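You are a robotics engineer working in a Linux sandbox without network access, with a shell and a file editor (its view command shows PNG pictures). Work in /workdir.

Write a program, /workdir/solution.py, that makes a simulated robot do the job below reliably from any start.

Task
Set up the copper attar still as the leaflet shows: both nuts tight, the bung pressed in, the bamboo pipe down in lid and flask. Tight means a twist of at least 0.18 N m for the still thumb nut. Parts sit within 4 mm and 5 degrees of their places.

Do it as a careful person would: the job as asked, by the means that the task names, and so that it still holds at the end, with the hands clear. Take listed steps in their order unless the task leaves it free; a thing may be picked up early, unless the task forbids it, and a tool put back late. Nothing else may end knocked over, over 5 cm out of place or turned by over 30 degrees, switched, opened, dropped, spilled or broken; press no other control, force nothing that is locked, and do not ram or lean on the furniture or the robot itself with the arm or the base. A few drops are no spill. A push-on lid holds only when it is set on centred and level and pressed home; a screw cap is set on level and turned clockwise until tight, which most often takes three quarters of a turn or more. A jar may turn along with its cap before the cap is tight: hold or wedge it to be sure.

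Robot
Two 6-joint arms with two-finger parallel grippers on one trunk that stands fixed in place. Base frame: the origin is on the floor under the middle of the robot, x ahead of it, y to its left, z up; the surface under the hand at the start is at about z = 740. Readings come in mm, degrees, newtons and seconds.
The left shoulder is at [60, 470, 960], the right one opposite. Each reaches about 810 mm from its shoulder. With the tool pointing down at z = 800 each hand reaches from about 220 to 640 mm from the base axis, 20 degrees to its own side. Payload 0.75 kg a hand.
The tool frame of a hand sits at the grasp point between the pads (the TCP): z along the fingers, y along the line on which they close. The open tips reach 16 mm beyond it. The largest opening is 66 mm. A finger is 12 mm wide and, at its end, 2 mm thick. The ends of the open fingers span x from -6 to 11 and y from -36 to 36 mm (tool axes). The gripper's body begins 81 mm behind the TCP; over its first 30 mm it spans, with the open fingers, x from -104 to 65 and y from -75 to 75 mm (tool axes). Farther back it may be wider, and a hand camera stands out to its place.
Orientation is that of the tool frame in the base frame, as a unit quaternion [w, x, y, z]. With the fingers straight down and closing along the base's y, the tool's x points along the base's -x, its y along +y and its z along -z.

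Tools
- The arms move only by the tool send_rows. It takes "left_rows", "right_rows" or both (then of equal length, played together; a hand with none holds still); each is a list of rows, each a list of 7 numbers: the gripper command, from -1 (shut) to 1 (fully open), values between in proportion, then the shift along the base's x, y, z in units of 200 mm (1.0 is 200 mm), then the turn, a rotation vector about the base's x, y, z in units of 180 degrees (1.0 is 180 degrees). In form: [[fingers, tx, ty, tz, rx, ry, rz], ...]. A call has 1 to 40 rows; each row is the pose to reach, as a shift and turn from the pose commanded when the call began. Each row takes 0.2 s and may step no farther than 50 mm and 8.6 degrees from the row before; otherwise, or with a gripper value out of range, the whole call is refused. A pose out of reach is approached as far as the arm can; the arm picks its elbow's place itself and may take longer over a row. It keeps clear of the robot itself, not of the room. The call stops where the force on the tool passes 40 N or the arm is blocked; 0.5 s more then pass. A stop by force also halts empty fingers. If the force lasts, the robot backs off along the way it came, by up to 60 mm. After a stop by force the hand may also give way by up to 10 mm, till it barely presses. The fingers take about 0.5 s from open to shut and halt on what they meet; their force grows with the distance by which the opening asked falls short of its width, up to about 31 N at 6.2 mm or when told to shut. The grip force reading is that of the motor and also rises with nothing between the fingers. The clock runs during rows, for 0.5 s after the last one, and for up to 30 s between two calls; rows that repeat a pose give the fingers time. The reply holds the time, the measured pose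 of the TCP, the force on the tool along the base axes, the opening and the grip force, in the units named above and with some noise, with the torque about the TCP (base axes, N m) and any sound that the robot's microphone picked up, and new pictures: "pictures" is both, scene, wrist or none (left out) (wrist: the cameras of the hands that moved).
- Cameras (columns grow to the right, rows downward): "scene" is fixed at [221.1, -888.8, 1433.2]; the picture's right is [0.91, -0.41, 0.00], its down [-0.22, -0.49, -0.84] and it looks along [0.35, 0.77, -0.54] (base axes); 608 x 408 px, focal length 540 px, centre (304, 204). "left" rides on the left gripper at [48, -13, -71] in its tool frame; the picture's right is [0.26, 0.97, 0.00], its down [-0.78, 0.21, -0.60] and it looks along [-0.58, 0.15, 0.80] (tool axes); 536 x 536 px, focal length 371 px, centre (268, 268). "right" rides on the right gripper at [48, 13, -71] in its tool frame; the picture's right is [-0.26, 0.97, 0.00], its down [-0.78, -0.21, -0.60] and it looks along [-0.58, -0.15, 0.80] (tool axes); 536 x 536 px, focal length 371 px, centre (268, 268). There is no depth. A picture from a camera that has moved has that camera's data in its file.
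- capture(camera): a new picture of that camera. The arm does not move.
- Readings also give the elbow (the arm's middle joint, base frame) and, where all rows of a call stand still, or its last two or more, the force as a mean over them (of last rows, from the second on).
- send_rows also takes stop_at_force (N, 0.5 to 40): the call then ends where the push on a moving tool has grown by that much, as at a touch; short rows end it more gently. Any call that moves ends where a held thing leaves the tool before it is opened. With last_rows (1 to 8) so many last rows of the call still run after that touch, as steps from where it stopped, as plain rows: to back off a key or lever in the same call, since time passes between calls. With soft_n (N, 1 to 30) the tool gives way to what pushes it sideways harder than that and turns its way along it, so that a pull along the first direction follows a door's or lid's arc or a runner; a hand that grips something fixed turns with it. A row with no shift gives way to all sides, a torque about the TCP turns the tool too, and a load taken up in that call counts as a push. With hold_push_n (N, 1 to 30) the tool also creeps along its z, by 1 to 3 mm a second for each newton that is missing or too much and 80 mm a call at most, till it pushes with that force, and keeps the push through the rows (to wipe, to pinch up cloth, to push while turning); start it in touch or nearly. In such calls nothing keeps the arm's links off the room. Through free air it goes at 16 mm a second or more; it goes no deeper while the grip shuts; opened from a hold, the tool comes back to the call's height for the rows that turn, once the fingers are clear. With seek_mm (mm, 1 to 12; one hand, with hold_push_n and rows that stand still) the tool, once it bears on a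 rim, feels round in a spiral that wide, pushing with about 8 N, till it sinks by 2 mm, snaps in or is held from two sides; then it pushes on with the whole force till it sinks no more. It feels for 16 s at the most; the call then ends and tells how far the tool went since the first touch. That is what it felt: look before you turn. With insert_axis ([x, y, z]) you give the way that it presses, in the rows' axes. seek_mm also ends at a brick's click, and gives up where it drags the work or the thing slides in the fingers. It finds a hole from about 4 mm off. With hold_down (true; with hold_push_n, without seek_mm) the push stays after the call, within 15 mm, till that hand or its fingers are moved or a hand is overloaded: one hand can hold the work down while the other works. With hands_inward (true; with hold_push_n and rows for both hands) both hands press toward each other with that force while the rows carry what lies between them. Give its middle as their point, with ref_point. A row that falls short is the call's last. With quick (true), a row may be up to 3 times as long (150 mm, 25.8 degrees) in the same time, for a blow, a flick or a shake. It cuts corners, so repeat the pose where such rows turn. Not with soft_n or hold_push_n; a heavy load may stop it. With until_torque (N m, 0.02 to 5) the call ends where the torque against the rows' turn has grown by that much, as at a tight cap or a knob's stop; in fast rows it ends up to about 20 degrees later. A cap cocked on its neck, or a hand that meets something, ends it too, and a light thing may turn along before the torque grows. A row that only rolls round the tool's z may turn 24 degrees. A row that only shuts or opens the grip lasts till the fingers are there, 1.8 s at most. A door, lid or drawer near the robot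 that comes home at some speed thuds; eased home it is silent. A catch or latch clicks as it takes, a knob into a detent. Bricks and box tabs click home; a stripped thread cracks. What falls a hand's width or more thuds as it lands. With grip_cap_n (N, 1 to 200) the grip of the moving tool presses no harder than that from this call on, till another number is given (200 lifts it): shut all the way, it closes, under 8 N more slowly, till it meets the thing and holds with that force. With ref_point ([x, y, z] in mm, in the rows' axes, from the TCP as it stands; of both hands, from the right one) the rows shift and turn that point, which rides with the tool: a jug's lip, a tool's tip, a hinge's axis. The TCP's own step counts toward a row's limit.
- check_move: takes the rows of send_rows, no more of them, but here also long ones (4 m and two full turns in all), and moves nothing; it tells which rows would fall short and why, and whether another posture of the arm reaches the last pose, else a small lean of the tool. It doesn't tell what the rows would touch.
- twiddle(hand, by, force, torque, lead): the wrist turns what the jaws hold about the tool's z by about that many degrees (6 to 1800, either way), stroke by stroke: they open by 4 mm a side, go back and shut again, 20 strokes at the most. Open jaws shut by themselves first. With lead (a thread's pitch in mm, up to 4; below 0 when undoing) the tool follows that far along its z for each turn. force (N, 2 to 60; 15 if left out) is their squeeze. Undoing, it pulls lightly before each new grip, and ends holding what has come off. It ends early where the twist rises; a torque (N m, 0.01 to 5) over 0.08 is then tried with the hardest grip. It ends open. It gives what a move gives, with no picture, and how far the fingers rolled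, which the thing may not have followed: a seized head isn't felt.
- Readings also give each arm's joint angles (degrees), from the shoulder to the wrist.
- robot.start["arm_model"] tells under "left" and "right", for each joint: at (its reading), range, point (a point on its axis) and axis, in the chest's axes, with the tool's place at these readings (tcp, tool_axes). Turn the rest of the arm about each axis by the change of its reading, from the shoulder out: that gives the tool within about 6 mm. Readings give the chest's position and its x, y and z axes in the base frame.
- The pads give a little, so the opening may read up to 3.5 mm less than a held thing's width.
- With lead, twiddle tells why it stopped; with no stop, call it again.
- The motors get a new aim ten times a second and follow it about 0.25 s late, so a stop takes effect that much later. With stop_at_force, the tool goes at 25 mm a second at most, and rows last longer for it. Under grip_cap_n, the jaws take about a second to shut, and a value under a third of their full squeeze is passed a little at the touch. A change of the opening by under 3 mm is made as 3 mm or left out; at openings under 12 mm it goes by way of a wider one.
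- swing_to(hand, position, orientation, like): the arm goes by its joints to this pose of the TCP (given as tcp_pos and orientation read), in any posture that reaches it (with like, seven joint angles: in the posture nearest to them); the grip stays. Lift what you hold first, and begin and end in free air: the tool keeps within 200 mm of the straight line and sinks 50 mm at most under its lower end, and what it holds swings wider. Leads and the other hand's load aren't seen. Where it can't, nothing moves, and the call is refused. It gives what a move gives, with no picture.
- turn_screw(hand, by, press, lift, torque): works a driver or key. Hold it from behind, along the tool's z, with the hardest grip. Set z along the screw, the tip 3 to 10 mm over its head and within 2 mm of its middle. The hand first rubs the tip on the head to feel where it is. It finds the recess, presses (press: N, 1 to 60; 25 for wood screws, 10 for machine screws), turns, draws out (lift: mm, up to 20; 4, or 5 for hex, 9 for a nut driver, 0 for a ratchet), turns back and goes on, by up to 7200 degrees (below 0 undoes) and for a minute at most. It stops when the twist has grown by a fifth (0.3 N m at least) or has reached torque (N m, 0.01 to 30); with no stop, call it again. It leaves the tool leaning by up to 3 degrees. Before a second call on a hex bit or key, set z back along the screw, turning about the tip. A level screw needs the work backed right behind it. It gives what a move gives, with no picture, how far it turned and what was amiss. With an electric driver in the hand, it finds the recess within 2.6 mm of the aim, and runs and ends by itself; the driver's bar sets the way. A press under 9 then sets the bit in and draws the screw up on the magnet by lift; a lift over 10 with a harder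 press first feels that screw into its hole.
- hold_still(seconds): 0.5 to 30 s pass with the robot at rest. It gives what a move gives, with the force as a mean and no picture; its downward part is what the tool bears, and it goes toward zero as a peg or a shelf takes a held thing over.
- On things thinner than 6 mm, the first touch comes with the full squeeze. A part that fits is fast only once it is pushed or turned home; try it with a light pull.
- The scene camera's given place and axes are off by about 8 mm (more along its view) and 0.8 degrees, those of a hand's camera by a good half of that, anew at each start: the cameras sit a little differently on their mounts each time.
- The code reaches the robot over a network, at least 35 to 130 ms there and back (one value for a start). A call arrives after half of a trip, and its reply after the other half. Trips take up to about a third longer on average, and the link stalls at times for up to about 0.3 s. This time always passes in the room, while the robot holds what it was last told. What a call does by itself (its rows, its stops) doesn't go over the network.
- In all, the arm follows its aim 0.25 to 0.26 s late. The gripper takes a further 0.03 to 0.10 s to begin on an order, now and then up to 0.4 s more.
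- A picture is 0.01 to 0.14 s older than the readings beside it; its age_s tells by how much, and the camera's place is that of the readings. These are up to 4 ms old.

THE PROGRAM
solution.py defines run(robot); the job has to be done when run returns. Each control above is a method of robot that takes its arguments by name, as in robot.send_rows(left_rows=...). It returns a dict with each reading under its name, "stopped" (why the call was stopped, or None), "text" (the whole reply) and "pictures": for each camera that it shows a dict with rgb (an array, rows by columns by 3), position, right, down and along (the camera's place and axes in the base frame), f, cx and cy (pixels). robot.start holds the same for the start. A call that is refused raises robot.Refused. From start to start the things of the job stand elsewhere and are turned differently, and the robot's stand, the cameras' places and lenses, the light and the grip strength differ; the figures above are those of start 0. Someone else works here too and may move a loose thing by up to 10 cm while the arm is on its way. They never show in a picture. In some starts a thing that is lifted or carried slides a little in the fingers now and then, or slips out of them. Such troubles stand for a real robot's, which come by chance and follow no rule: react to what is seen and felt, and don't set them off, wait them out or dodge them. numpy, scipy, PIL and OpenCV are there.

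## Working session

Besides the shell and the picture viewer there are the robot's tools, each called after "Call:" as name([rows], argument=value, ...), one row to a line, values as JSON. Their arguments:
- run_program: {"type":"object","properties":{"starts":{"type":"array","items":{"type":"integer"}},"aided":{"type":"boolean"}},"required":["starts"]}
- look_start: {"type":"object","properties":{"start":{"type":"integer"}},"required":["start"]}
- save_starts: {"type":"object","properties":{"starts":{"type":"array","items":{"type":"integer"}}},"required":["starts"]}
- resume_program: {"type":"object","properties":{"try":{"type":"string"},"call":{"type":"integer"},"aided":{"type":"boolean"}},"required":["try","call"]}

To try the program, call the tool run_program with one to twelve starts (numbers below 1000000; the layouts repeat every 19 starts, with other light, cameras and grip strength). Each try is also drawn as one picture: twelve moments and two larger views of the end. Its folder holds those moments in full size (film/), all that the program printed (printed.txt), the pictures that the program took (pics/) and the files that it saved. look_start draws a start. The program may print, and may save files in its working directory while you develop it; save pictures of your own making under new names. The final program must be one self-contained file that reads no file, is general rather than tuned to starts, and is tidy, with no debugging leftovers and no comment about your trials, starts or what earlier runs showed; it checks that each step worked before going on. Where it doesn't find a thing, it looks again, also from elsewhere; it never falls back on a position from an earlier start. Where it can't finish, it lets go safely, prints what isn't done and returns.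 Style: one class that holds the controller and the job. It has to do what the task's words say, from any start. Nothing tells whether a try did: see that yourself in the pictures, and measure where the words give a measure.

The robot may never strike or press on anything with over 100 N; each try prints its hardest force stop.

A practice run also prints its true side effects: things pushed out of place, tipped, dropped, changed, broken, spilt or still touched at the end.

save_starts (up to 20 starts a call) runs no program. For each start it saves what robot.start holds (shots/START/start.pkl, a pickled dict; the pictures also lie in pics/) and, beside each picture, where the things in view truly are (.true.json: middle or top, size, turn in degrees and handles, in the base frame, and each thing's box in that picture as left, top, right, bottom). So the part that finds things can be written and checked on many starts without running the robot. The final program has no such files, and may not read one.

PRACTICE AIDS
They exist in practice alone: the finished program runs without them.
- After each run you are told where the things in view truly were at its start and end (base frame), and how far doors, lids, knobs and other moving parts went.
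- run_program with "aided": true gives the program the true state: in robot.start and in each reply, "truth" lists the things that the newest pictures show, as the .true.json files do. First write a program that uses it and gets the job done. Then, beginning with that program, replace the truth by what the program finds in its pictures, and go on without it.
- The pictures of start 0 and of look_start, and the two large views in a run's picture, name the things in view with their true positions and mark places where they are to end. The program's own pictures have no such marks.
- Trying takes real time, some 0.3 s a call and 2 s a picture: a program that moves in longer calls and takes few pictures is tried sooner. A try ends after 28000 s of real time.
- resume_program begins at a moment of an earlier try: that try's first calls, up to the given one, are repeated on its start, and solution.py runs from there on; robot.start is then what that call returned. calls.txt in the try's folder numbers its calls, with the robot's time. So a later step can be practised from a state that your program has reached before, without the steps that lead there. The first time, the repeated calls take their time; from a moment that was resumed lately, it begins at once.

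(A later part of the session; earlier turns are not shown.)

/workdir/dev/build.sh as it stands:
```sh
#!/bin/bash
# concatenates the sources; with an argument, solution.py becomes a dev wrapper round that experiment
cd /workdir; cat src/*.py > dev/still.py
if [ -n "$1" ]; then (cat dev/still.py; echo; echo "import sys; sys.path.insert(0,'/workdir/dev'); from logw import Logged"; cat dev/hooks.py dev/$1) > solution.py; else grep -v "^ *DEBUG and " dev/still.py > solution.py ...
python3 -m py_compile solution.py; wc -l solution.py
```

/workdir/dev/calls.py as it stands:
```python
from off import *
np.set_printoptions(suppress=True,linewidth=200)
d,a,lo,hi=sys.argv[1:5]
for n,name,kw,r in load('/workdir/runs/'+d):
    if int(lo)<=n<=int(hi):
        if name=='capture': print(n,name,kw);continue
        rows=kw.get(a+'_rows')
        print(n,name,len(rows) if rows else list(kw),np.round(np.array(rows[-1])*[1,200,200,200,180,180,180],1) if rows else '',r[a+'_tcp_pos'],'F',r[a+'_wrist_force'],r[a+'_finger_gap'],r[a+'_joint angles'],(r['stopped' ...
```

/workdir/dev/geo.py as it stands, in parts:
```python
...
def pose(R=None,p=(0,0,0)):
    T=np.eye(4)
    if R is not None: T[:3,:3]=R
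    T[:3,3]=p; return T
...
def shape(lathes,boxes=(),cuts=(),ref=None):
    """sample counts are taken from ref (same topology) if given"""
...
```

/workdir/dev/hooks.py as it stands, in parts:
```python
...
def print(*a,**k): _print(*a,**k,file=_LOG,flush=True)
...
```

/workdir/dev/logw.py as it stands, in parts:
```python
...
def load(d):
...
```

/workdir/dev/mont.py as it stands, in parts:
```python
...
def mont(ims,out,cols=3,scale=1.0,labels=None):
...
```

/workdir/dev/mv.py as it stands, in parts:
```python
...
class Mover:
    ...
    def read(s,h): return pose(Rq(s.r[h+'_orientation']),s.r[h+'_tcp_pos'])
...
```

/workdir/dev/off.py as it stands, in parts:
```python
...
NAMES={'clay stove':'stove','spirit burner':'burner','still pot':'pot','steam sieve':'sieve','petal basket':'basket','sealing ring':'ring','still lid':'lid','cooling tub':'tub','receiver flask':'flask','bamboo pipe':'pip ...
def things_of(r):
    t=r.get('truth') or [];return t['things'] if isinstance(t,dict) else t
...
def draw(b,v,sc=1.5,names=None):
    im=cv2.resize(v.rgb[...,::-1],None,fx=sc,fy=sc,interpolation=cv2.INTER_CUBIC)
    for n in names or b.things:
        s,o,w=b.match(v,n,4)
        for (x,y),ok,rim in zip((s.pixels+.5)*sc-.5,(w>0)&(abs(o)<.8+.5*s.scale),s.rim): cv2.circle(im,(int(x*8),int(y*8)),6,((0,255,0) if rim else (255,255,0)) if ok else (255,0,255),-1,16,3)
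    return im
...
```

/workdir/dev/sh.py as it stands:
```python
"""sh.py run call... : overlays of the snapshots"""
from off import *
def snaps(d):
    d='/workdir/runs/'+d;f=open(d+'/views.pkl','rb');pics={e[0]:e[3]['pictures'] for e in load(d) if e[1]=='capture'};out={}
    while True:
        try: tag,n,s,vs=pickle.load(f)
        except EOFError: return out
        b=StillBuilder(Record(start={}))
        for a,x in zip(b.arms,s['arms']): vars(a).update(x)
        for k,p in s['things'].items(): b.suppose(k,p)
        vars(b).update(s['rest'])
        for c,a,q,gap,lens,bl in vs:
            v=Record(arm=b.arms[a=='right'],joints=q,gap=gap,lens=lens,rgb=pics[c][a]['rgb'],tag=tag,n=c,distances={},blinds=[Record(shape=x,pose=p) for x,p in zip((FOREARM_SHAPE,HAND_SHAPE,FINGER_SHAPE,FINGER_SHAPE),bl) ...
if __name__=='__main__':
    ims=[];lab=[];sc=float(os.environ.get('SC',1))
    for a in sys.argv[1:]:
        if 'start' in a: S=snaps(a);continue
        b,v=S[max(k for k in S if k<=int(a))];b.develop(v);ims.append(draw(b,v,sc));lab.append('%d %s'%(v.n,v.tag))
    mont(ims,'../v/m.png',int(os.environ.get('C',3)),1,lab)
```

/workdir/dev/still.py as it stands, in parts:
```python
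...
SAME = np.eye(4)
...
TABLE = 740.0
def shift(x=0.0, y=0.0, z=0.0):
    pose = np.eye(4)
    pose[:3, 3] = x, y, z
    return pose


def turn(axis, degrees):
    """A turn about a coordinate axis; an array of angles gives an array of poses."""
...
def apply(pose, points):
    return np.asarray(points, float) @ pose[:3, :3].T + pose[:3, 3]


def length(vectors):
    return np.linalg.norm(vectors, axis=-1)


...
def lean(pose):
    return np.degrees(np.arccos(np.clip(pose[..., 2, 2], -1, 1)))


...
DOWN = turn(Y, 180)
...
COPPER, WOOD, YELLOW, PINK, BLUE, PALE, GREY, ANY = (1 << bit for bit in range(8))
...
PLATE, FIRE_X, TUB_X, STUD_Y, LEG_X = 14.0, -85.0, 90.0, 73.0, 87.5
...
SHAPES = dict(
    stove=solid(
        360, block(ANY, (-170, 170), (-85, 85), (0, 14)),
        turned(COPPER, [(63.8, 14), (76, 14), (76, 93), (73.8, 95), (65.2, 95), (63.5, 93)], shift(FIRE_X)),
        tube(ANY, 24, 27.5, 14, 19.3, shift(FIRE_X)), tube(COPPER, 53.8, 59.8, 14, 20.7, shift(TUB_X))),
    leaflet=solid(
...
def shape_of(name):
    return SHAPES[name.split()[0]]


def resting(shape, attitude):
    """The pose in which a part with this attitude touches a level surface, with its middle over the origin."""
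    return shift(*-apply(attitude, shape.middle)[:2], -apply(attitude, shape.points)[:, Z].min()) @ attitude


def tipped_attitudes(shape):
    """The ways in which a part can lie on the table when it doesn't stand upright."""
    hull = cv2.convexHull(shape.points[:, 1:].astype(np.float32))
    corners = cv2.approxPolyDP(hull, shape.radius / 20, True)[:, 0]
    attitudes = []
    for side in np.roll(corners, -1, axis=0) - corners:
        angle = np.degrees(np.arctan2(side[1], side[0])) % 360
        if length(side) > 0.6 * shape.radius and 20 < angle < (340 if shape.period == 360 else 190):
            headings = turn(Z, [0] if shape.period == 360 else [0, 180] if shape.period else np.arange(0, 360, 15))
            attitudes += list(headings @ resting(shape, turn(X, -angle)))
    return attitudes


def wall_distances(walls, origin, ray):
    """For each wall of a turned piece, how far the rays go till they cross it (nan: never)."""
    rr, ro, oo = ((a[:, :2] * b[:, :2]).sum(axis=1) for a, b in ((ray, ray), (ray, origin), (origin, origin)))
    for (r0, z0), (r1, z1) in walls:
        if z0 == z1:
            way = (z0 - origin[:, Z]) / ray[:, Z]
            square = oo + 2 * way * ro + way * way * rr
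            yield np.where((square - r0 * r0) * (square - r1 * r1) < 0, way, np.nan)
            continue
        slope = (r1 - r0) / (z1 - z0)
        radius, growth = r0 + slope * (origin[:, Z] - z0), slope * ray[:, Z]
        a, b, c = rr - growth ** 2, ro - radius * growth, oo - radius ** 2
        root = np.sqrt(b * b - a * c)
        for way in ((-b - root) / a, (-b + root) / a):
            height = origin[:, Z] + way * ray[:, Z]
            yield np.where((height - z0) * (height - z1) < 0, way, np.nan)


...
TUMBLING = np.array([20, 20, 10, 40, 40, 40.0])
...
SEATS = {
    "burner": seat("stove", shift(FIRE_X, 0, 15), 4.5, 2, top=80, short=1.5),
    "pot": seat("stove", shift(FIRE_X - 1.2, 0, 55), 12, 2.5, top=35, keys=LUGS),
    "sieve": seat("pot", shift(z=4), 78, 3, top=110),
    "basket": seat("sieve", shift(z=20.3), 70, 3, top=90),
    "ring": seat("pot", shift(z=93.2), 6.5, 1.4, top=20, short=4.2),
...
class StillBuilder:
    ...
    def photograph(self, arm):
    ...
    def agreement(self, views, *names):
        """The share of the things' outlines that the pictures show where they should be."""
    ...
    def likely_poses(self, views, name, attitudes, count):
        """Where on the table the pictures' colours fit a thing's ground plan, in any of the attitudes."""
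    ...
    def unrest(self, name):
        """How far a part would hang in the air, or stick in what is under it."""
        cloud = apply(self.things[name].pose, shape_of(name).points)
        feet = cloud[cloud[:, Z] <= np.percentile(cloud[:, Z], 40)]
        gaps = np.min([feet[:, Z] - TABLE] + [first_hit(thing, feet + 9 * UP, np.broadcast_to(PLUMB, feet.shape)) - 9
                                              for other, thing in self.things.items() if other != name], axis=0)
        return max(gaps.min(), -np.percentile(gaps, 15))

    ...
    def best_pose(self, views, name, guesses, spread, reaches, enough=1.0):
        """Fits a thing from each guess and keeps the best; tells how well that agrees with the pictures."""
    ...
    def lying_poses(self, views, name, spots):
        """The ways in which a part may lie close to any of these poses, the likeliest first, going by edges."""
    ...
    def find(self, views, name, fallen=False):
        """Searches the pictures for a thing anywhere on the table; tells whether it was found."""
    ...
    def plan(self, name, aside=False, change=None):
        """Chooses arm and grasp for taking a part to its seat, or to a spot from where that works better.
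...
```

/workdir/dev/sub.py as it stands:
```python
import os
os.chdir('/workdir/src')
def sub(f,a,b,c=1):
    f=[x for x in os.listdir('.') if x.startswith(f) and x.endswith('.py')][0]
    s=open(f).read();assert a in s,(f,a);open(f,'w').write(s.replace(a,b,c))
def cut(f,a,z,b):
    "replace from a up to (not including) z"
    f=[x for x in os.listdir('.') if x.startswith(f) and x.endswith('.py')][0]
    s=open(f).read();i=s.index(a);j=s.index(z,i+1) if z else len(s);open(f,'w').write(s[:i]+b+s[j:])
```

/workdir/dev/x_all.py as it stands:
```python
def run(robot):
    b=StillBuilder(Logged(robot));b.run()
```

```bash
cd /workdir; cat src/d_room.py; sed -n '/saved insta_flask/,/saved insta_bung/p' runs/060_start170/dev.txt | cut -c1-260
```

```text
# ---------------------------------------------------------------- free room

CELL = 2.0
MAP_CORNER, MAP_CELLS = np.array([-100.0, -900.0]), np.array([560, 900])
MARGINS = (0, 2, 4, 6, 10, 16)
STAND_EDGE = np.array([178, 0, 836])


def box_points(x, y, z, step):
    """Points all over a box's surface."""
    ticks = [np.linspace(low, high, 2 + int((high - low) / step)) for low, high in (x, y, z)]
    grid = np.stack(np.meshgrid(*ticks, indexing="ij"), axis=-1)
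    surface = np.ones(grid.shape[:3], bool)
    surface[1:-1, 1:-1, 1:-1] = False
    return grid[surface]


def body_blocks(side):
    """The gripper's rail, housing, bracket, wrist and camera, in the tool frame."""
    boxes = (((-24, 16), (-75, 75), (-111, -80)), ((-36, 30), (-52, 52), (-111, -83)),
             ((-95, -35), (-42, 42), (-140, -89)), ((-106, -95), (-42, 42), (-140, -100)),
             ((-42, 42), (-42, 42), (-240, -111)))
    lens = turn(Z, -15 * side) @ shift(49.7, 0, -71) @ turn(Y, -37)
    return [*(block(UNSEEN, *box) for box in boxes), block(UNSEEN, (-8, 8), (-8, 8), (-20, -3), lens)]


def body_points(side):
    return np.vstack([apply(piece.at, box_points(*piece.bounds, 12)) for piece in body_blocks(side)])


HAND_SHAPE = solid(360, *body_blocks(1), body_blocks(-1)[-1])
FOREARM_SHAPE = solid(0, tube(UNSEEN, 0, 55, -FOREARM, 30))
FINGER_SHAPE = solid(360, *(block(UNSEEN, (-4 - 0.35 * back, 9 + 0.22 * back), (0.1 * back, 5 + 0.45 * back),
                                  (16 - back, 8 - back)) for back in range(0, 80, 8)))


def finger_points(gap):
    points = []
    for z in range(16, -72, -3):
        x0, x1, y0, y1 = (np.interp(-z, *np.array([(-s[0], s[k]) for s in FINGER]).T) for k in (1, 2, 3, 4))
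        points += itertools.product(np.linspace(x0, x1, 4), np.linspace(y0, y1, 3) + gap / 2, [z])
    return np.vstack([points, np.multiply(points, (1, -1, 1))])


def map_cells(points):
    cells = np.clip(((points[..., :2] - MAP_CORNER) / CELL + 0.5).astype(int), 0, MAP_CELLS - 1)
    return cells[..., 0], cells[..., 1]


def height_maps(things):
    """The height of everything on the table, widened by each of the margins."""
    heights = np.full(MAP_CELLS, TABLE, np.float32)
    heights[:map_cells(STAND_EDGE)[X]] = STAND_EDGE[Z]
    for side in BOTH:
        cv2.circle(heights, [int(c) for c in map_cells(shoulder(side))[::-1]], int(85 / CELL), TABLE + 160, -1)
    for thing in things:
        points = apply(thing.pose, thing.shape.points)
        ticks = [CELL * np.arange(points[:, k].min() // CELL, points[:, k].max() / CELL) for k in (X, Y)]
        tops = np.stack(np.meshgrid(*ticks, TABLE + 500), axis=-1).reshape(-1, 3)
        tops[:, Z] -= first_hit(thing, tops, np.broadcast_to(PLUMB, tops.shape))
        points = np.vstack([points, tops])
        np.maximum.at(heights, map_cells(points), points[:, Z])
    kernels = (cv2.getStructuringElement(cv2.MORPH_ELLIPSE, (2 * int(m / CELL) + 1,) * 2) for m in MARGINS)
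    return [cv2.dilate(heights, kernel) for kernel in kernels]


def distance_from(things):
    """A map of how far each spot is from what is surely table: all that lies between the things on it."""
    points = np.vstack([apply(thing.pose, thing.shape.points) for thing in things])
    hull = cv2.convexHull(np.stack(map_cells(points)[::-1], axis=-1).astype(np.int32))
    return CELL * cv2.distanceTransform(cv2.fillConvexPoly(np.ones(MAP_CELLS, np.uint8), hull, 0), cv2.DIST_L2, 5)


def carried(poses, points):
    """Points of the tool frame at each of several tool poses."""
    return points @ poses[:, :3, :3].transpose(0, 2, 1) + poses[:, None, :3, 3]


def clearance(maps, clouds, upward=True):
    """For each cloud of points, the widest margin that it keeps (-2: it grazes something; -4: it hits it)."""
    cells = map_cells(clouds)
    kept = np.where((clouds[..., Z] > maps[0][cells] - 3).all(axis=1), -2, -4)
    for margin, heights in zip(MARGINS, maps):
        kept[(clouds[..., Z] > heights[cells] + margin * upward).all(axis=1)] = margin
    return kept


def forearm_points(poses, joints):
    """Points along the underside of the forearm, for each pose."""
    frames = turn(Z, joints[:, 0]) @ turn(Y, joints[:, 1] + joints[:, 2])
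    frames[:, :3, 3] = poses[:, :3, 3] - HAND * poses[:, :3, 2]
    return carried(frames, np.array([(35, y, -z) for y in (-30, -10, 10, 30) for z in range(40, 300, 20)]))


def joint_room(joints):
    """How far the joints stay from the nearest of their limits."""
    return np.minimum(joints - JOINT_LOW, JOINT_HIGH - joints).min(axis=-1)


== saved insta_flask call 1586 t=2696 cpu 251
 plan flask right cost 9.0 tilt 39 w 29.5 at (606,-441,740) lean 0 
  confirm#1592 0.75 32.5/2.3 16.1/0.3 6.9/0.8 5.7/0.9 |  confirm#1597 0.88 2.9/1.8 0.7/0.3 |  gap 29.9
  tub [0.88, 0.85]  flask [0.17, 0.18, 0.79]  hold#1611 (4.3,-0.3,1.7,6.1,42.5,-20.4)
Setback: the flask sits too awkwardly in the fingers.
 21.1/1.1 10.3/1.2 4.6/1.6 4.7/1.0 3.3/1.0 | -0.6/1.7!2 -0.4/2.0!4 -0.5/3.0!9 |  flask [0.84, 0.8]  close#1634 flask True 0.83
 plan flask right cost 11.8 tilt 49 w 29.5 at (543,-409,740) lean 0 
  confirm#1637 0.81 31.0/1.3 16.1/0.9 9.8/0.6 6.9/1.0 6.5/0.4 |  confirm#1643 0.86 3.3/0.1 1.5/0.2 -0.2/0.2 |  gap 29.9
  tub [0.82, 0.82]  flask [0.88, 0.86]  hold#1656 (0.1,0.0,0.1,-0.2,-0.2,-0.2)
 70.7/1.2 54.5/0.8 36.0/0.5 22.0/0.7 15.5/0.5 10.2/0.8 5.9/1.9 6.2/1.8 6.0/2.8 6.3/3.0 13.2/0.8 14.6/2.0 15.4/5.0 15.3/3.8 10.2/0.5 8.6/0.3 | 3.1/1.4 1.2/0.8 0.9/0.6 1.0/0.7 1.1/1.0 0.7/1.1 |  tub [0.84, 0.81]  flask [0.85, 0.84]  hold#1680 (0.0,0.0,-0.0,-0.0,
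  misfit 2.5 z0.8 t1.0
 FORCED RETRY
  tub [0.8, 0.78]  flask [0.24, 0.23, 0.85]  hold#1692 (3.1,0.0,6.2,-3.2,36.7,4.2)
Setback: the flask sits too awkwardly in the fingers.
 21.0/0.4 10.7/0.8 4.7/0.5 4.2/0.2 2.9/0.3 | -0.2/1.2!1 -0.2/1.9!5 -0.3/3.0!7 |  flask [0.86, 0.85]  close#1714 flask True 0.88
 plan flask right cost 13.6 tilt 39 w 29.5 at (544,-408,740) lean 0 
  confirm#1718 0.72 31.7/2.1 16.8/1.0 10.0/0.5 7.5/0.1 4.9/0.9 |  confirm#1724 0.83 2.7/1.7 0.8/0.3 |  gap 29.4
  tub [0.8, 0.76]  flask [0.19, 0.86]  hold#1738 (2.9,0.2,1.2,-0.7,27.1,2.7)
Setback: the flask sits too awkwardly in the fingers.
 20.6/0.6 9.8/0.6 6.3/0.7 4.1/0.9 3.1/0.9 | 0.1/1.1 -0.4/1.2!5 -0.2/2.1!7 |  flask [0.81, 0.78]  close#1764 flask True 0.81
 plan flask right cost 16.6 tilt 59 w 29.5 at (544,-409,740) lean 0 
  confirm#1769 0.85 30.0/2.1 17.0/0.8 9.2/0.5 6.8/1.0 |  confirm#1774 0.87 1.5/2.2 1.0/1.2 -0.3/0.7 |  gap 29.7
  tub [0.87, 0.85]  flask [0.84, 0.81]  hold#1787 (0.6,-0.1,0.4,0.1,-0.7,-0.1)
 66.4/2.0 54.2/0.7 38.4/1.3 21.6/0.9 12.9/1.1 9.8/1.7 9.3/1.3 9.5/1.2 8.9/2.0 9.5/2.1 10.6/0.6 10.6/0.9 8.6/0.9 | 5.3/1.2 0.7/0.7 |  tub [0.91, 0.86]  flask [0.81, 0.77]  hold#1804 (0.7,-0.1,0.3,0.1,-0.7,0.1)
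  misfit 1.0 z0.8 t0.3
Setback: the flask hasn't stayed in its seat.
  flask [0.8, 0.77]  close#1820 flask True 0.80
  tub [0.77, 0.74]  flask [0.79, 0.76]  misfit 0.8 z0.8 t0.5
  inspect#1824 0.79 True

== saved insta_bung call 1824 t=3159 cpu 276
```

```bash
cd /workdir/dev; python3 calls.py 060_start170 right 1601 1608 | cut -c1-200; python3 calls.py 060_start170 right 1681 1689 | cut -c1-200;  python3 calls.py 060_start170 right 1728 1735 | cut -c1-200; sed -n '/^# -* the arms/,$p' ../src/a_math.py
```

```text
1601 send_rows 3 [-1.  0.  0.  0.  0. -0.  0.] [599.4, -446.8, 846.5] F [5.1, -1.6, 3.0] 29.9 [-10.3, 46.0, 0.0, 67.4, 38.6, 73.0, 76.9] 
1602 send_rows 10 [-1.   4.6 -1.5 59.7 -0.6 -1.9 -0.6] [601.3, -448.3, 887.0] F [1.4, -1.4, -5.6] 29.9 [-10.3, 43.0, 0.0, 64.6, 37.3, 77.4, 81.1] 
1603 send_rows 20 [ -1.   18.2  72.4  77.3 -17.3 -31.   51.6] [620.5, -376.0, 978.7] F [-13.7, -1.1, -4.1] 29.9 [1.1, 41.1, 0.0, 46.7, 24.8, 86.2, 41.0] 
1604 send_rows 20 [ -1.    8.9 182.6  -0.7 -42.  -49.9 126.4] [631.3, -193.1, 974.6] F [-13.9, -6.9, -5.1] 29.2 [25.7, 47.5, 0.0, 34.8, 0.4, 75.3, -72.1] 
1605 send_rows 20 [ -1.  -44.8 152.3  29.5 -50.3 -33.   85.8] [588.7, -41.9, 1001.4] F [-12.2, -10.7, -5.4] 29.2 [43.4, 50.5, 0.0, 29.4, -16.9, 65.0, -155.0] 
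1606 send_rows 5 [ -1.    4.2   4.8 -60.3   0.1   0.5  -0.1] [592.9, -38.2, 942.9] F [4.0, 3.8, 1.4] 29.2 [43.4, 50.8, 0.0, 40.1, -18.9, 54.4, -151.2] 
1607 send_rows ['left_rows']  [593.0, -38.3, 942.9] F [3.9, 3.6, 1.0] 29.2 [43.4, 50.8, 0.0, 40.2, -18.9, 54.3, -151.2] 
1608 send_rows ['left_rows']  [592.9, -38.3, 942.9] F [3.7, 2.8, 0.7] 29.2 [43.4, 50.8, 0.0, 40.2, -18.9, 54.3, -151.2] 
1681 send_rows 18 [ -1.    1.9  -0.1 109.1   1.2  -1.9  -0.8] [592.5, -43.1, 937.4] F [1.4, 2.1, -6.0] 29.9 [32.6, 46.2, 0.0, 53.1, 31.9, 43.2, 135.1] 
1682 send_rows ['left_rows']  [593.2, -43.9, 939.2] F [5.8, 3.4, -4.2] 29.9 [32.6, 46.0, 0.0, 53.1, 31.6, 43.1, 135.9] 
1683 send_rows ['left_rows']  [593.2, -43.9, 939.3] F [6.9, 2.6, -3.7] 29.9 [32.6, 46.0, 0.0, 53.1, 31.6, 43.1, 135.9] 
1684 send_rows 20 [ -1.   -7.1   2.7  13.9 -40.8 -51.6  52.6] [588.9, -43.1, 955.4] F [3.7, 2.8, -3.9] 29.9 [36.0, 44.9, 0.0, 49.5, 13.6, 46.7, 69.5] 
1685 send_rows 20 [ -1.   -0.2   0.4  -0.1 -77.3 -64.   93.9] [589.6, -42.2, 958.5] F [11.3, 10.6, -2.2] 29.2 [41.5, 44.8, 0.0, 49.4, -12.2, 46.4, -45.8] 
1686 send_rows 20 [ -1.    0.2   5.9  17.7 -70.4 -35.4  62.8] [590.7, -36.4, 974.3] F [4.9, 4.7, -4.3] 29.2 [45.4, 44.5, 0.0, 50.2, -31.2, 45.4, -129.5] 
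1687 send_rows 5 [ -1.    0.1   1.7 -50.8  -6.4  -0.9   4.1] [588.7, -36.4, 945.9] F [1.8, 0.9, 1.1] 29.2 [45.8, 45.0, 0.0, 55.2, -35.8, 40.8, -131.4] 
1688 send_rows ['left_rows']  [588.9, -36.3, 945.3] F [-0.1, -0.5, 1.5] 29.2 [45.8, 45.1, 0.0, 55.2, -35.8, 40.8, -131.3] 
1689 send_rows ['left_rows']  [588.9, -36.3, 945.2] F [-0.3, -1.2, 1.1] 29.2 [45.8, 45.1, 0.0, 55.2, -35.8, 40.8, -131.3] 
1728 send_rows 3 [-1.  0.  0.  0.  0.  0. -0.] [533.3, -413.2, 847.2] F [-0.1, -1.0, 2.0] 29.4 [-7.5, 30.4, 0.0, 97.0, 46.0, 55.6, 75.0] 
1729 send_rows 10 [-1.   6.1 -1.9 56.1 -0.5 -1.8 -0.6] [534.6, -414.9, 885.9] F [0.5, -0.9, -7.1] 29.4 [-7.6, 26.3, 0.0, 95.0, 42.8, 59.6, 80.5] 
1730 send_rows 20 [ -1.   32.4  53.3  91.9 -20.7 -29.1  50. ] [569.8, -363.1, 987.5] F [-8.5, -0.5, -3.4] 29.4 [2.5, 24.6, 0.0, 73.7, 26.5, 71.6, 47.1] 
1731 send_rows 20 [ -1.   44.2 166.3   0.1 -47.7 -52.1 127.1] [615.0, -198.0, 983.3] F [-11.9, -5.1, -4.8] 29.2 [25.5, 39.7, 0.0, 47.7, 2.0, 68.7, -65.8] 
1732 send_rows 20 [ -1.  -25.6 152.5  19.6 -53.  -34.4  87.5] [591.0, -44.3, 1000.4] F [-9.6, -9.9, -4.1] 29.2 [43.0, 50.7, 0.0, 29.1, -16.3, 65.1, -151.3] 
1733 send_rows 6 [ -1.   -0.4   8.3 -44.1  -1.2  -1.9   2.9] [592.4, -37.1, 945.9] F [10.4, 9.5, 0.1] 29.2 [43.5, 50.3, 0.0, 40.7, -19.0, 53.8, -150.7] 
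1734 send_rows ['left_rows']  [592.3, -37.0, 945.9] F [10.2, 9.0, -0.5] 29.2 [43.5, 50.3, 0.0, 40.7, -19.0, 53.8, -150.7] 
1735 send_rows ['left_rows']  [592.3, -37.0, 945.9] F [10.2, 10.2, 0.1] 29.2 [43.5, 50.3, 0.0, 40.7, -19.0, 53.8, -150.7] 
# ---------------------------------------------------------------- the arms

DOWN = turn(Y, 180)
JOINT_AXES = (Z, Y, Y, Z, Y, Z)
UPPER_ARM, ELBOW_OFFSET, FOREARM, HAND = 300.0, 60.0, 300.0, 199.7
LINKS = (SAME, shift(ELBOW_OFFSET, 0, UPPER_ARM), shift(z=FOREARM), SAME, shift(z=HAND), SAME)
JOINT_LOW = np.array([-170, -100, 27, -165, 14, -170])
JOINT_HIGH = np.array([170, 69, 172, 165, 123, 170])
JOINT_STIFFNESS = np.array([750, 4600, 3960, 1360, 650, 180.0])  # N mm a degree
MOST_TRIM = np.array([4, 3, 4, 5, 5, 5])
# How far the readings may be off: the joints' zeros, the arm's foot, the fingers on the wrist.
ARM_ERROR_SPREAD = np.array([1, 1, 1, 3, 3, 3, 4, 4, 1.5, 0.6, 0.6, 0.1, 0.4, 0.3, 0.5, 0.1, 0.2, 0.1])


def shoulder(side):
    return np.array([60.0, 470.0 * side, 960.0])


def joint_frames(side, joints):
    """The frames of the six joints, then that of the tool."""
    frames = [shift(*shoulder(side))]
    for axis, angle, link in zip(JOINT_AXES, joints, LINKS):
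        frames.append(frames[-1] @ turn(axis, angle) @ link)
    return frames


def tool_pose(side, joints):
    return joint_frames(side, joints)[-1]


def frame_screws(frame):
    """The motions, as seen at the base's origin, for a mm along and a degree round a frame's axes."""
    axes = frame[:3, :3].T
    return np.vstack([np.c_[axes, 0 * axes], np.radians(np.c_[np.cross(frame[:3, 3], axes), axes])])


def joint_screws(side, joints):
    frames = zip(joint_frames(side, joints), JOINT_AXES)
    return np.array([frame_screws(frame)[3 + axis] for frame, axis in frames])


def joint_angles(side, pose, least_elbow=0.0):
    """Elbow-up joint angles for tool poses; beyond reach, the arm falls short along its own length."""
    wrist = pose[..., :3, 3] - HAND * pose[..., :3, 2] - shoulder(side)
    upper = np.hypot(UPPER_ARM, ELBOW_OFFSET)
    kink = np.arctan2(ELBOW_OFFSET, UPPER_ARM)
    cosine = (length(wrist) ** 2 - upper ** 2 - FOREARM ** 2) / (2 * upper * FOREARM)
    bend = np.maximum(np.arccos(np.clip(cosine, -1, 1)), np.radians(least_elbow) - kink)
    pitch = np.arctan2(length(wrist[..., :2]), wrist[..., 2]) - kink
    pitch = pitch - np.arctan2(FOREARM * np.sin(bend), upper + FOREARM * np.cos(bend))
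    arm = np.degrees([np.arctan2(wrist[..., 1], wrist[..., 0]), pitch, bend + kink])
    rest = turn(Y, -arm[1] - arm[2]) @ turn(Z, -arm[0]) @ pose
    twist = np.degrees(np.arctan2(rest[..., 1, 2], rest[..., 0, 2]))
    roll = np.degrees(np.arctan2(rest[..., 2, 1], -rest[..., 2, 0]))
    return np.stack([*arm, twist, lean(rest), roll], axis=-1)


def servo_lag(joints):
    """How far each joint sags under the arm's weight, and how far friction holds it back."""
    lever = np.sin(np.radians([joints[1] + 11.3, joints[1] + joints[2], sum(joints[[1, 2, 4]])]))
    sag = np.array([0, lever @ (0.93, 1.08, 0.42) - 0.5, 0.63, 0, 0.3 * lever[2], 0])
    return sag, np.array([0.25, 0.44 + 0.46 * lever[0], min(0.5, joints[2] / 130), 0.15, 0.15, 0.4])


def reach_pose(side, swing, radius, height, tilt, yaw):
    """A tool pose in the arm's own terms: swung inward, tilted outward, turned about itself."""
    base = shift(*shoulder(side)[:2]) @ turn(Z, -side * swing) @ shift(radius, 0, height)
    return base @ turn(Y, -tilt) @ turn(Z, side * yaw) @ DOWN
```

```bash
cd /workdir/dev; cat > tilt.py <<'E'
import pickle,glob,sys,re,numpy as np,collections
from scipy.spatial.transform import Rotation as R
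C=collections.defaultdict(list)
for f in sorted(sum((glob.glob('/workdir/runs/%s_*/log.pkl'%a) for a in sys.argv[1:]),[])):
    steps=[(int(n),t) for t,n in re.findall(r'== saved (.*) call (\d+)',open(f.replace('log.pkl','dev.txt')).read())]
    F=open(f,'rb');held={}
    while True:
        try: n,name,kw,r=pickle.load(F)
        except EOFError: break
        for a in('left','right'):
            if name=='send_rows' and a+'_rows' in kw:
                q=R.from_quat(np.array(r[a+'_orientation'])[[1,2,3,0]]);shut=kw[a+'_rows'][-1][0]<-.99
                if shut and a not in held: held[a]=[q,0,n]
                if a in held:
                    held[a][1]=max(held[a][1],np.degrees(np.arccos(min(1,(q*held[a][0].inv()).as_matrix()[2,2]))))
                    slip='left the tool' in (r['stopped'] or '')
                    if slip or not shut:
                        h=held.pop(a);C[[t for m,t in steps if m<=n][-1]].append((round(h[1]),f.split('/')[-2].replace('start','')+'#%d'%h[2]+' SLIP'*slip))
for k,v in C.items():
    v.sort(reverse=True);print(k,len(v),'>30: %d'%sum(x>30 for x,_ in v),v[:5],'slips',[x for x,t in v if 'SLIP' in t])
E
python3 tilt.py 053 055 056 058 060
```

```text
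insta_burner 45 >30: 0 [(18, '060_169#76'), (10, '055_123#77'), (8, '060_168#79'), (8, '058_183#76'), (8, '056_126#75')] slips [1]
insta_pot 41 >30: 0 [(14, '056_129#190'), (13, '053_112#126'), (12, '060_168#165'), (12, '053_72#186'), (11, '058_155#120')] slips [1]
insta_sieve 40 >30: 0 [(16, '058_173#189'), (8, '058_179#211'), (8, '053_110#276'), (7, '056_122#218'), (7, '053_112#179')] slips []
insta_basket 40 >30: 0 [(15, '058_167#320'), (15, '056_129#361'), (15, '053_72#310'), (15, '053_110#326'), (12, '058_178#243')] slips []
insta_ring 48 >30: 6 [(53, '053_111#290'), (49, '060_168#405'), (47, '053_72#396'), (46, '058_167#407'), (46, '056_129#446')] slips [1, 1]
insta_lid 37 >30: 3 [(63, '058_167#493'), (63, '056_129#568'), (63, '053_110#532'), (12, '058_167#552'), (11, '058_181#312')] slips [1, 1]
insta_nut 1 40 >30: 3 [(92, '053_117#377'), (91, '055_117#395'), (45, '053_114#425'), (17, '053_120#383'), (14, '058_181#363')] slips [2]
insta_nut 2 39 >30: 8 [(95, '058_155#491'), (92, '058_174#519'), (70, '060_170#729'), (63, '055_117#468'), (55, '055_123#435')] slips []
clamp_lid 8 >30: 0 [(24, '055_124#811'), (19, '060_170#1297'), (3, '053_114#996'), (3, '053_113#1013'), (2, '053_100#765')] slips [1]
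centr_pot 45 >30: 0 [(3, '058_181#1086'), (3, '056_143#972'), (3, '056_128#816'), (3, '055_117#914'), (2, '058_179#1046')] slips []
insta_tub 35 >30: 0 [(26, '053_110#1253'), (25, '058_167#1238'), (25, '056_129#1172'), (22, '060_168#1184'), (22, '053_111#1058')] slips [1]
insta_flask 38 >30: 3 [(71, '060_170#1648'), (52, '060_170#1728'), (47, '060_170#1601'), (24, '056_128#994'), (24, '055_128#1318')] slips [0]
insta_bung 31 >30: 0 [(25, '053_120#1087'), (22, '060_168#1334'), (15, '056_122#1119'), (15, '053_111#1149'), (14, '060_170#1838')] slips []
insta_pipe 32 >30: 2 [(51, '058_167#1514'), (51, '056_129#1500'), (15, '058_155#1146'), (12, '060_170#1957'), (12, '056_132#1189')] slips [0]
line__flask 9 >30: 0 [(1, '058_167#1478'), (1, '058_166#1400'), (1, '056_129#1461'), (1, '056_129#1425'), (1, '056_124#1277')] slips []
fetch_nut 2 2 >30: 0 [(3, '056_122#85'), (2, '058_179#89')] slips []
```

```bash
cd /workdir/dev; for f in x_tip.py x_p.py x_r.py logw.py; do echo "## $f"; cat $f; done; grep -l "find pipe\|find tub\|find bung\|find lid\|find pot\|find sieve\|find flask" ../runs/*/dev.txt | while read f; do echo $f $(grep -h -o "find \(pipe\|tub\|bung\|lid\|pot\|sieve\|flask\) .*" $f | head -4 | tr '\n' ';') $(tail -1 $f | cut -c1-40); done
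```

```text
## x_tip.py
import os
ATTEMPTS=3
def topple(b,name,slant):
    global GRIP_TILTS
    keep=GRIP_TILTS;GRIP_TILTS=np.array([-55,-50,-45,45,50,55])
    try: plan=b.plan(name,aside=True)
    finally: GRIP_TILTS=keep
    b.pick(name,plan);b.measure(plan.arm,[]);arm=plan.arm;maps=b.free_room(name)
    A=np.array([turn(Z,h)@resting(shape_of(name),turn(X,slant)@turn(Z,s)) for h in range(0,360,20) for s in range(0,360,20)])
    spots=np.reshape([s@A for s in b.free_spots(name,maps) if s[0,3]>380],(-1,4,4))
    c=b.posture_costs(arm,maps,spots@inverse(arm.in_hand),40,plan.hold.opening);print('topple',name,c.min(),_f(spots[c.argmin()][:3,3]))
    b.set_down(arm,spots[c.argmin()]);b.things[name].pose=plan.source
def run(robot):
    b=StillBuilder(Logged(robot));b.persist(b.get_ready,'parts')
    s=int(os.getcwd().split('start')[1])
    def stand(name,again):
        b.locate(name)
        for k in range(4):
            if lean(b.things[name].pose)<10: return print('UPRIGHT',name)
            p=b.plan(name,aside=True);print('release lean %.0f'%lean(p.spot));b.move_aside(name,p)
    for name,slant in {0:[('sieve',95),('burner',100)],5:[('basket',85),('sieve',95)],14:[('burner',85),('flask',90),('bung',100)]}[s]:
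        def lay(name,again): topple(b,name,slant)
        if b.persist(lay,name): b.persist(stand,name)
## x_p.py
def run(robot):
    b=resume(robot,'035_start0','insta_pipe')
    b.centre_pot();save(b,'pot')
    b.line_up('flask',False);save(b,'lined')
    name='pipe'
    plan=b.plan(name);arm=plan.arm
    b.pick(name,plan)
    b.put_in(name,plan)
    save(b,'in');print(np.round(b.tool(arm),2))
    _rep(b,'held')
    b.let_go(arm,plan.hold.opening)
    _rep(b,'up')
    b.reply=b.robot.hold_still(seconds=30)
    _rep(b,'later')
## x_r.py
ATTEMPTS=4
def run(robot):
    b=resume(robot,'053_start110','line__flask')
    for a in b.arms: b.lose_step(a);a.parked=True;a.opening=66
    b.run()
## logw.py
import pickle, os, numpy as np
class Logged:
    """dev wrapper: logs all calls and replies (pictures without pixels) to log.pkl"""
    def __init__(s,robot):
        s._r=robot; s.start=robot.start; s.Refused=robot.Refused; s.n=0
        s._f=open('log.pkl','wb'); s._put('start',{},robot.start)
    def _put(s,name,kw,r):
        r=dict(r)
        if r.get('pictures'):
            import cv2
            r['pictures']={k:{a:(b if a!='rgb' else cv2.imencode('.jpg',b[...,::-1],[cv2.IMWRITE_JPEG_QUALITY,93,cv2.IMWRITE_JPEG_SAMPLING_FACTOR,0x111111])[1]) for a,b in v.items()} for k,v in r['pictures'].items()}
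        pickle.dump((s.n,name,kw,r),s._f); s._f.flush()
    def __getattr__(s,name):
        f=getattr(s._r,name)
        def g(**kw):
            r=f(**kw)
            if name!='check_move': s.n+=1
            s._put(name,kw,r); return r
        return g
def load(d):
    import cv2,glob
    if isinstance(d,int): d=glob.glob('/workdir/runs/%03d_*'%d)[0]
    out=[]
    with open(d+'/log.pkl','rb') as f:
        while True:
            try: e=pickle.load(f)
            except EOFError: break
            for v in (e[3].get('pictures') or {}).values(): v['rgb']=np.ascontiguousarray(cv2.imdecode(v['rgb'],1)[...,::-1])
            out.append(e)
    return out
../runs/033_start0/dev.txt find flask False ; find flask False
../runs/034_start0/dev.txt find pipe False ;find pipe False ;find pipe False ;find pipe False ; Not done: install pipe.
../runs/045_start1/dev.txt find lid True (334.6,267.2,740.0) lean 0; Not done: clamp lid, install tub, instal
../runs/047_start1/dev.txt find pot True (523.4,344.5,740.0) lean 0; The still is set up.
../runs/047_start11/dev.txt find sieve True (585.9,387.3,740.0) lean 0; The still is set up.
../runs/049_start47/dev.txt find lid True (391.0,311.6,740.0) lean 0; The still is set up.
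../runs/050_start67/dev.txt find sieve False ;find sieve True (699.1,708.0,763.1) lean 129;find sieve False ; Not done: install sieve, install basket,
../runs/050_start72/dev.txt find sieve False ;find lid False ;find sieve True (655.4,453.0,740.0) lean 0; Not done: install basket, install ring,
../runs/051_start0/dev.txt find sieve True (372.7,139.4,795.5) lean 138;find sieve True (476.5,343.9,786.8) lean 118; Setback: no grasp takes the burner to it
../runs/051_start14/dev.txt find flask True (414.2,-294.8,792.5) lean 106;find bung True (473.9,-403.5,747.9) lean 60; 21.3/1.4 9.5/1.3 5.8/0.4 4.8/0.5 3.3/1.
../runs/051_start5/dev.txt find sieve True (630.3,264.1,784.2) lean 116;find sieve True (575.2,-12.2,754.5) lean 93; Setback: no grasp takes the sieve to its
../runs/052_start108/dev.txt find lid True (401.2,271.3,740.0) lean 0; The still is set up.
../runs/052_start72/dev.txt find flask True (202.7,180.5,790.9) lean 107; The still is set up.
../runs/056_start129/dev.txt find lid True (310.0,305.8,740.0) lean 0; The still is set up.
../runs/058_start166/dev.txt find tub True (626.0,-315.6,740.0) lean 0; The still is set up.
../runs/058_start173/dev.txt find sieve True (483.9,359.9,740.0) lean 0; The still is set up.
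../runs/060_start169/dev.txt find pot False ;find pot False ;find pot False ;find pot False ; Not done: install pot, install sieve, in
```

```bash
cd /workdir/dev; cat > lv.py <<'E'
"views of a logged run by call number, with the state of the snapshot before"
from sh import *
import still; still.DEBUG=False
np.set_printoptions(suppress=True,linewidth=200)
def logged(d,at,lo,hi):
    S=snaps(d);b=S[max(k for k in S if k<=at)][0];V=[];tr={}
    s=pickle.load(open(sorted(glob.glob('/workdir/runs/%s/state_*.pkl'%d),key=os.path.getmtime)[-1],'rb'))
    for f in glob.glob('/workdir/runs/%s/state_*.pkl'%d):
        s=pickle.load(open(f,'rb'))
        if s['things']: break
    b.outlying=s['rest']['outlying']
    for a,x in zip(b.arms,s['arms']): a.window=x['window']
    for n,name,kw,r in load('/workdir/runs/'+d):
        if n>hi: break
        if name=='capture' and n>=lo:
            b.robot=Record(capture=lambda **k:r);v=b.photograph(b.arms[kw['camera']=='right']);v.n=n;V.append(v)
            for x in things_of(r): tr[NAMES.get(x['name'])]=x
        elif 'left_tcp_pos' in r: b.reply=r
    b.truth=tr
    return b,V
def show(b,V,names=None,cols=3,sc=1): mont([draw(b,v,sc,names) for v in V],'../v/m.png',cols,1,[str(v.n) for v in V])
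def desc(b,n):
    if n not in b.things: return '-'
    t=b.things[n];return '%s lean %d'%(np.round(apply(t.pose,t.shape.middle)),lean(t.pose))
def pl(b,n,**k):
    try: p=b.plan(n,**k);print(' plan',n,p.arm.name,'cost %.1f'%p.cost,'w',p.hold.width,'rel tilt %d'%lean(p.grasp@DOWN),'pick tilt %d'%lean(p.source@p.grasp@DOWN),None if p.spot is None else (np.round(p.spot[:3,3]),round(lean(p.spot))));return p
    except RuntimeError as e: print(e)
E
python3 - <<'E'
from sub import *
cut('b','def tipped_attitudes(shape):','def wall_distances','''def tipped_attitudes(shape):
    """The ways in which a part can lie on the table when it doesn't stand upright."""
    headings, attitudes = turn(Z, np.arange(0, 360, shape.period or 15)), []
    for spin in turn(Z, [60, 90, 120] if shape.period == 180 else [0]):
        hull = cv2.convexHull(apply(spin, shape.points)[:, 1:].astype(np.float32))
        corners = cv2.approxPolyDP(hull, shape.radius / 20, True)[:, 0]
        for side in np.roll(corners, -1, axis=0) - corners:
            angle = np.degrees(np.arctan2(side[1], side[0])) % 360
            if length(side) > 0.5 * shape.radius and 20 < angle < (340 if shape.period == 360 else 190):
                attitudes += list(headings @ resting(shape, turn(X, -angle) @ spin))
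    return attitudes


''')
E
cd ..; bash dev/build.sh x_all.py; cd dev; cat > q169.py <<'E'
from lv import *
for n,s in SHAPES.items():
    if n in SEATS or n=='nut': print(n,sorted(set(np.round(lean(np.array(tipped_attitudes(s)))))),len(tipped_attitudes(s)))
b,V=logged('060_start169',179,180,190);print([v.n for v in V])
t=time.time();print(b.find(V[:3],'pot',fallen=True),desc(b,'pot'),time.time()-t)
if 'pot' in b.things: print(b.agreement(V[:3],'pot'));pl(b,'pot')
show(b,V[:3])
E
python3 q169.py
```

```text
2226 solution.py
pot [np.float64(86.0), np.float64(155.0), np.float64(180.0)] 12
lid [np.float64(135.0)] 6
tub [np.float64(82.0), np.float64(180.0)] 48
flask [np.float64(66.0), np.float64(108.0)] 48
basket [np.float64(90.0), np.float64(149.0)] 48
ring [np.float64(179.0)] 24
pipe [np.float64(90.0)] 2
sieve [np.float64(119.0)] 24
burner [np.float64(88.0), np.float64(138.0)] 48
bung [np.float64(63.0), np.float64(90.0), np.float64(180.0)] 72
nut [np.float64(47.0), np.float64(90.0), np.float64(180.0)] 72
[181, 183, 185, 190]
True [419. 219. 800.] lean 86 30.9029803276062
0.7381870781099323
 plan pot left cost 25.8 w 15 rel tilt 40 pick tilt 57 None
```

View /workdir/v/m.png

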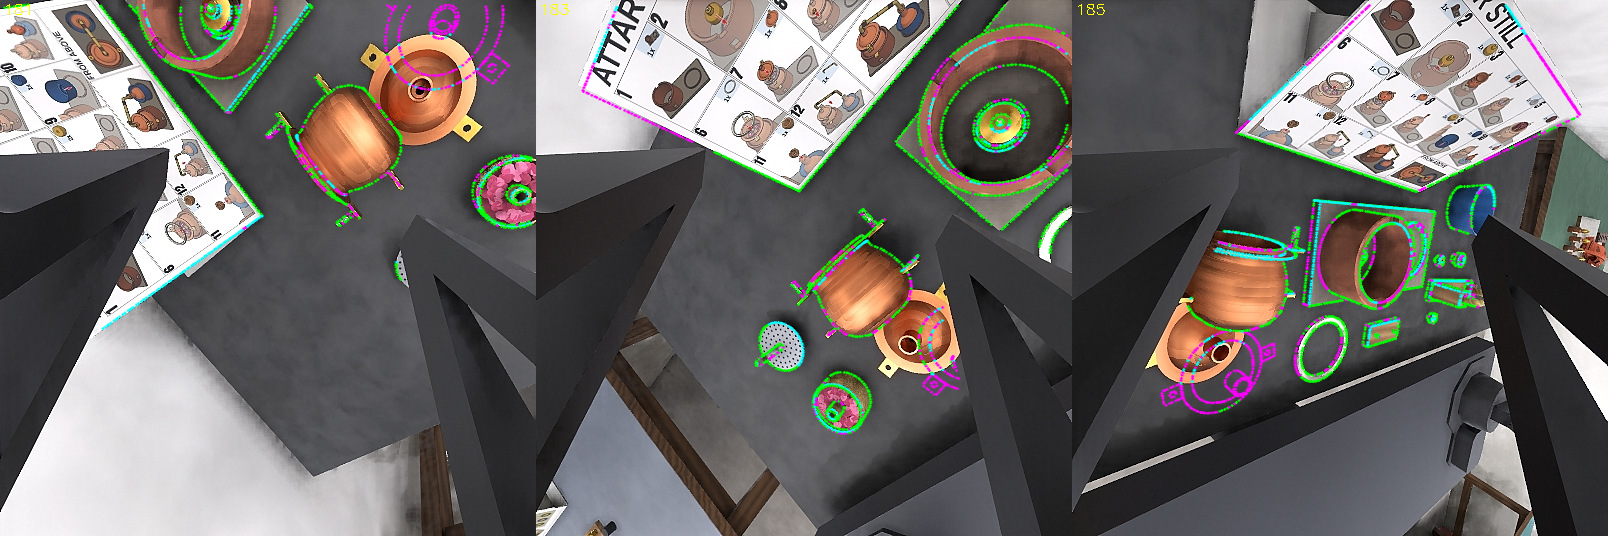

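```bash
cd /workdir/dev; cat > q167b.py <<'E'
from lv import *
b,V=logged('060_start167',119,114,127);print([v.n for v in V])
sh=shape_of('burner');b.things.pop('burner')
for h in (0,PLATE):
    print([np.round(apply(p,sh.middle)).tolist() for p in b.likely_poses(V[2:5],'burner',[shift(z=h)@p for p in (SAME,*tipped_attitudes(sh))],6)])
L=b.lying_poses(V,'burner',[shift(568,-54,TABLE+14)])
s=b.best_pose(V,'burner',L[:12],TUMBLING,(10,7,4));print(s,b.agreement(V,'burner'),desc(b,'burner'),np.round(b.things['burner'].pose[:3,2],2),b.unrest('burner'));pl(b,'burner')
ims=[draw(b,v,1,['burner']) for v in V[:5]]+[np.uint8(np.dstack([(v.flags&c>0)*255 for c in (COPPER,WOOD,YELLOW)])) for v in V[:5]]
mont(ims,'../v/m.png',5,.7)
E
python3 q167b.py
```

```text
[116, 119, 121, 123, 125]
[[356.0, -264.0, 762.0], [348.0, -340.0, 762.0], [352.0, -396.0, 762.0], [292.0, 112.0, 762.0], [856.0, -44.0, 755.0], [260.0, 84.0, 762.0]]
[[360.0, -264.0, 776.0], [848.0, -48.0, 769.0], [772.0, -20.0, 776.0], [360.0, -324.0, 776.0], [360.0, -384.0, 776.0], [704.0, -16.0, 776.0]]
0.47719974309569685 0.9543994861913937 [576. -54. 769.] lean 139 [ 0.47 -0.46 -0.75] -0.8066736190516508
no grasp takes the burner to its place
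```

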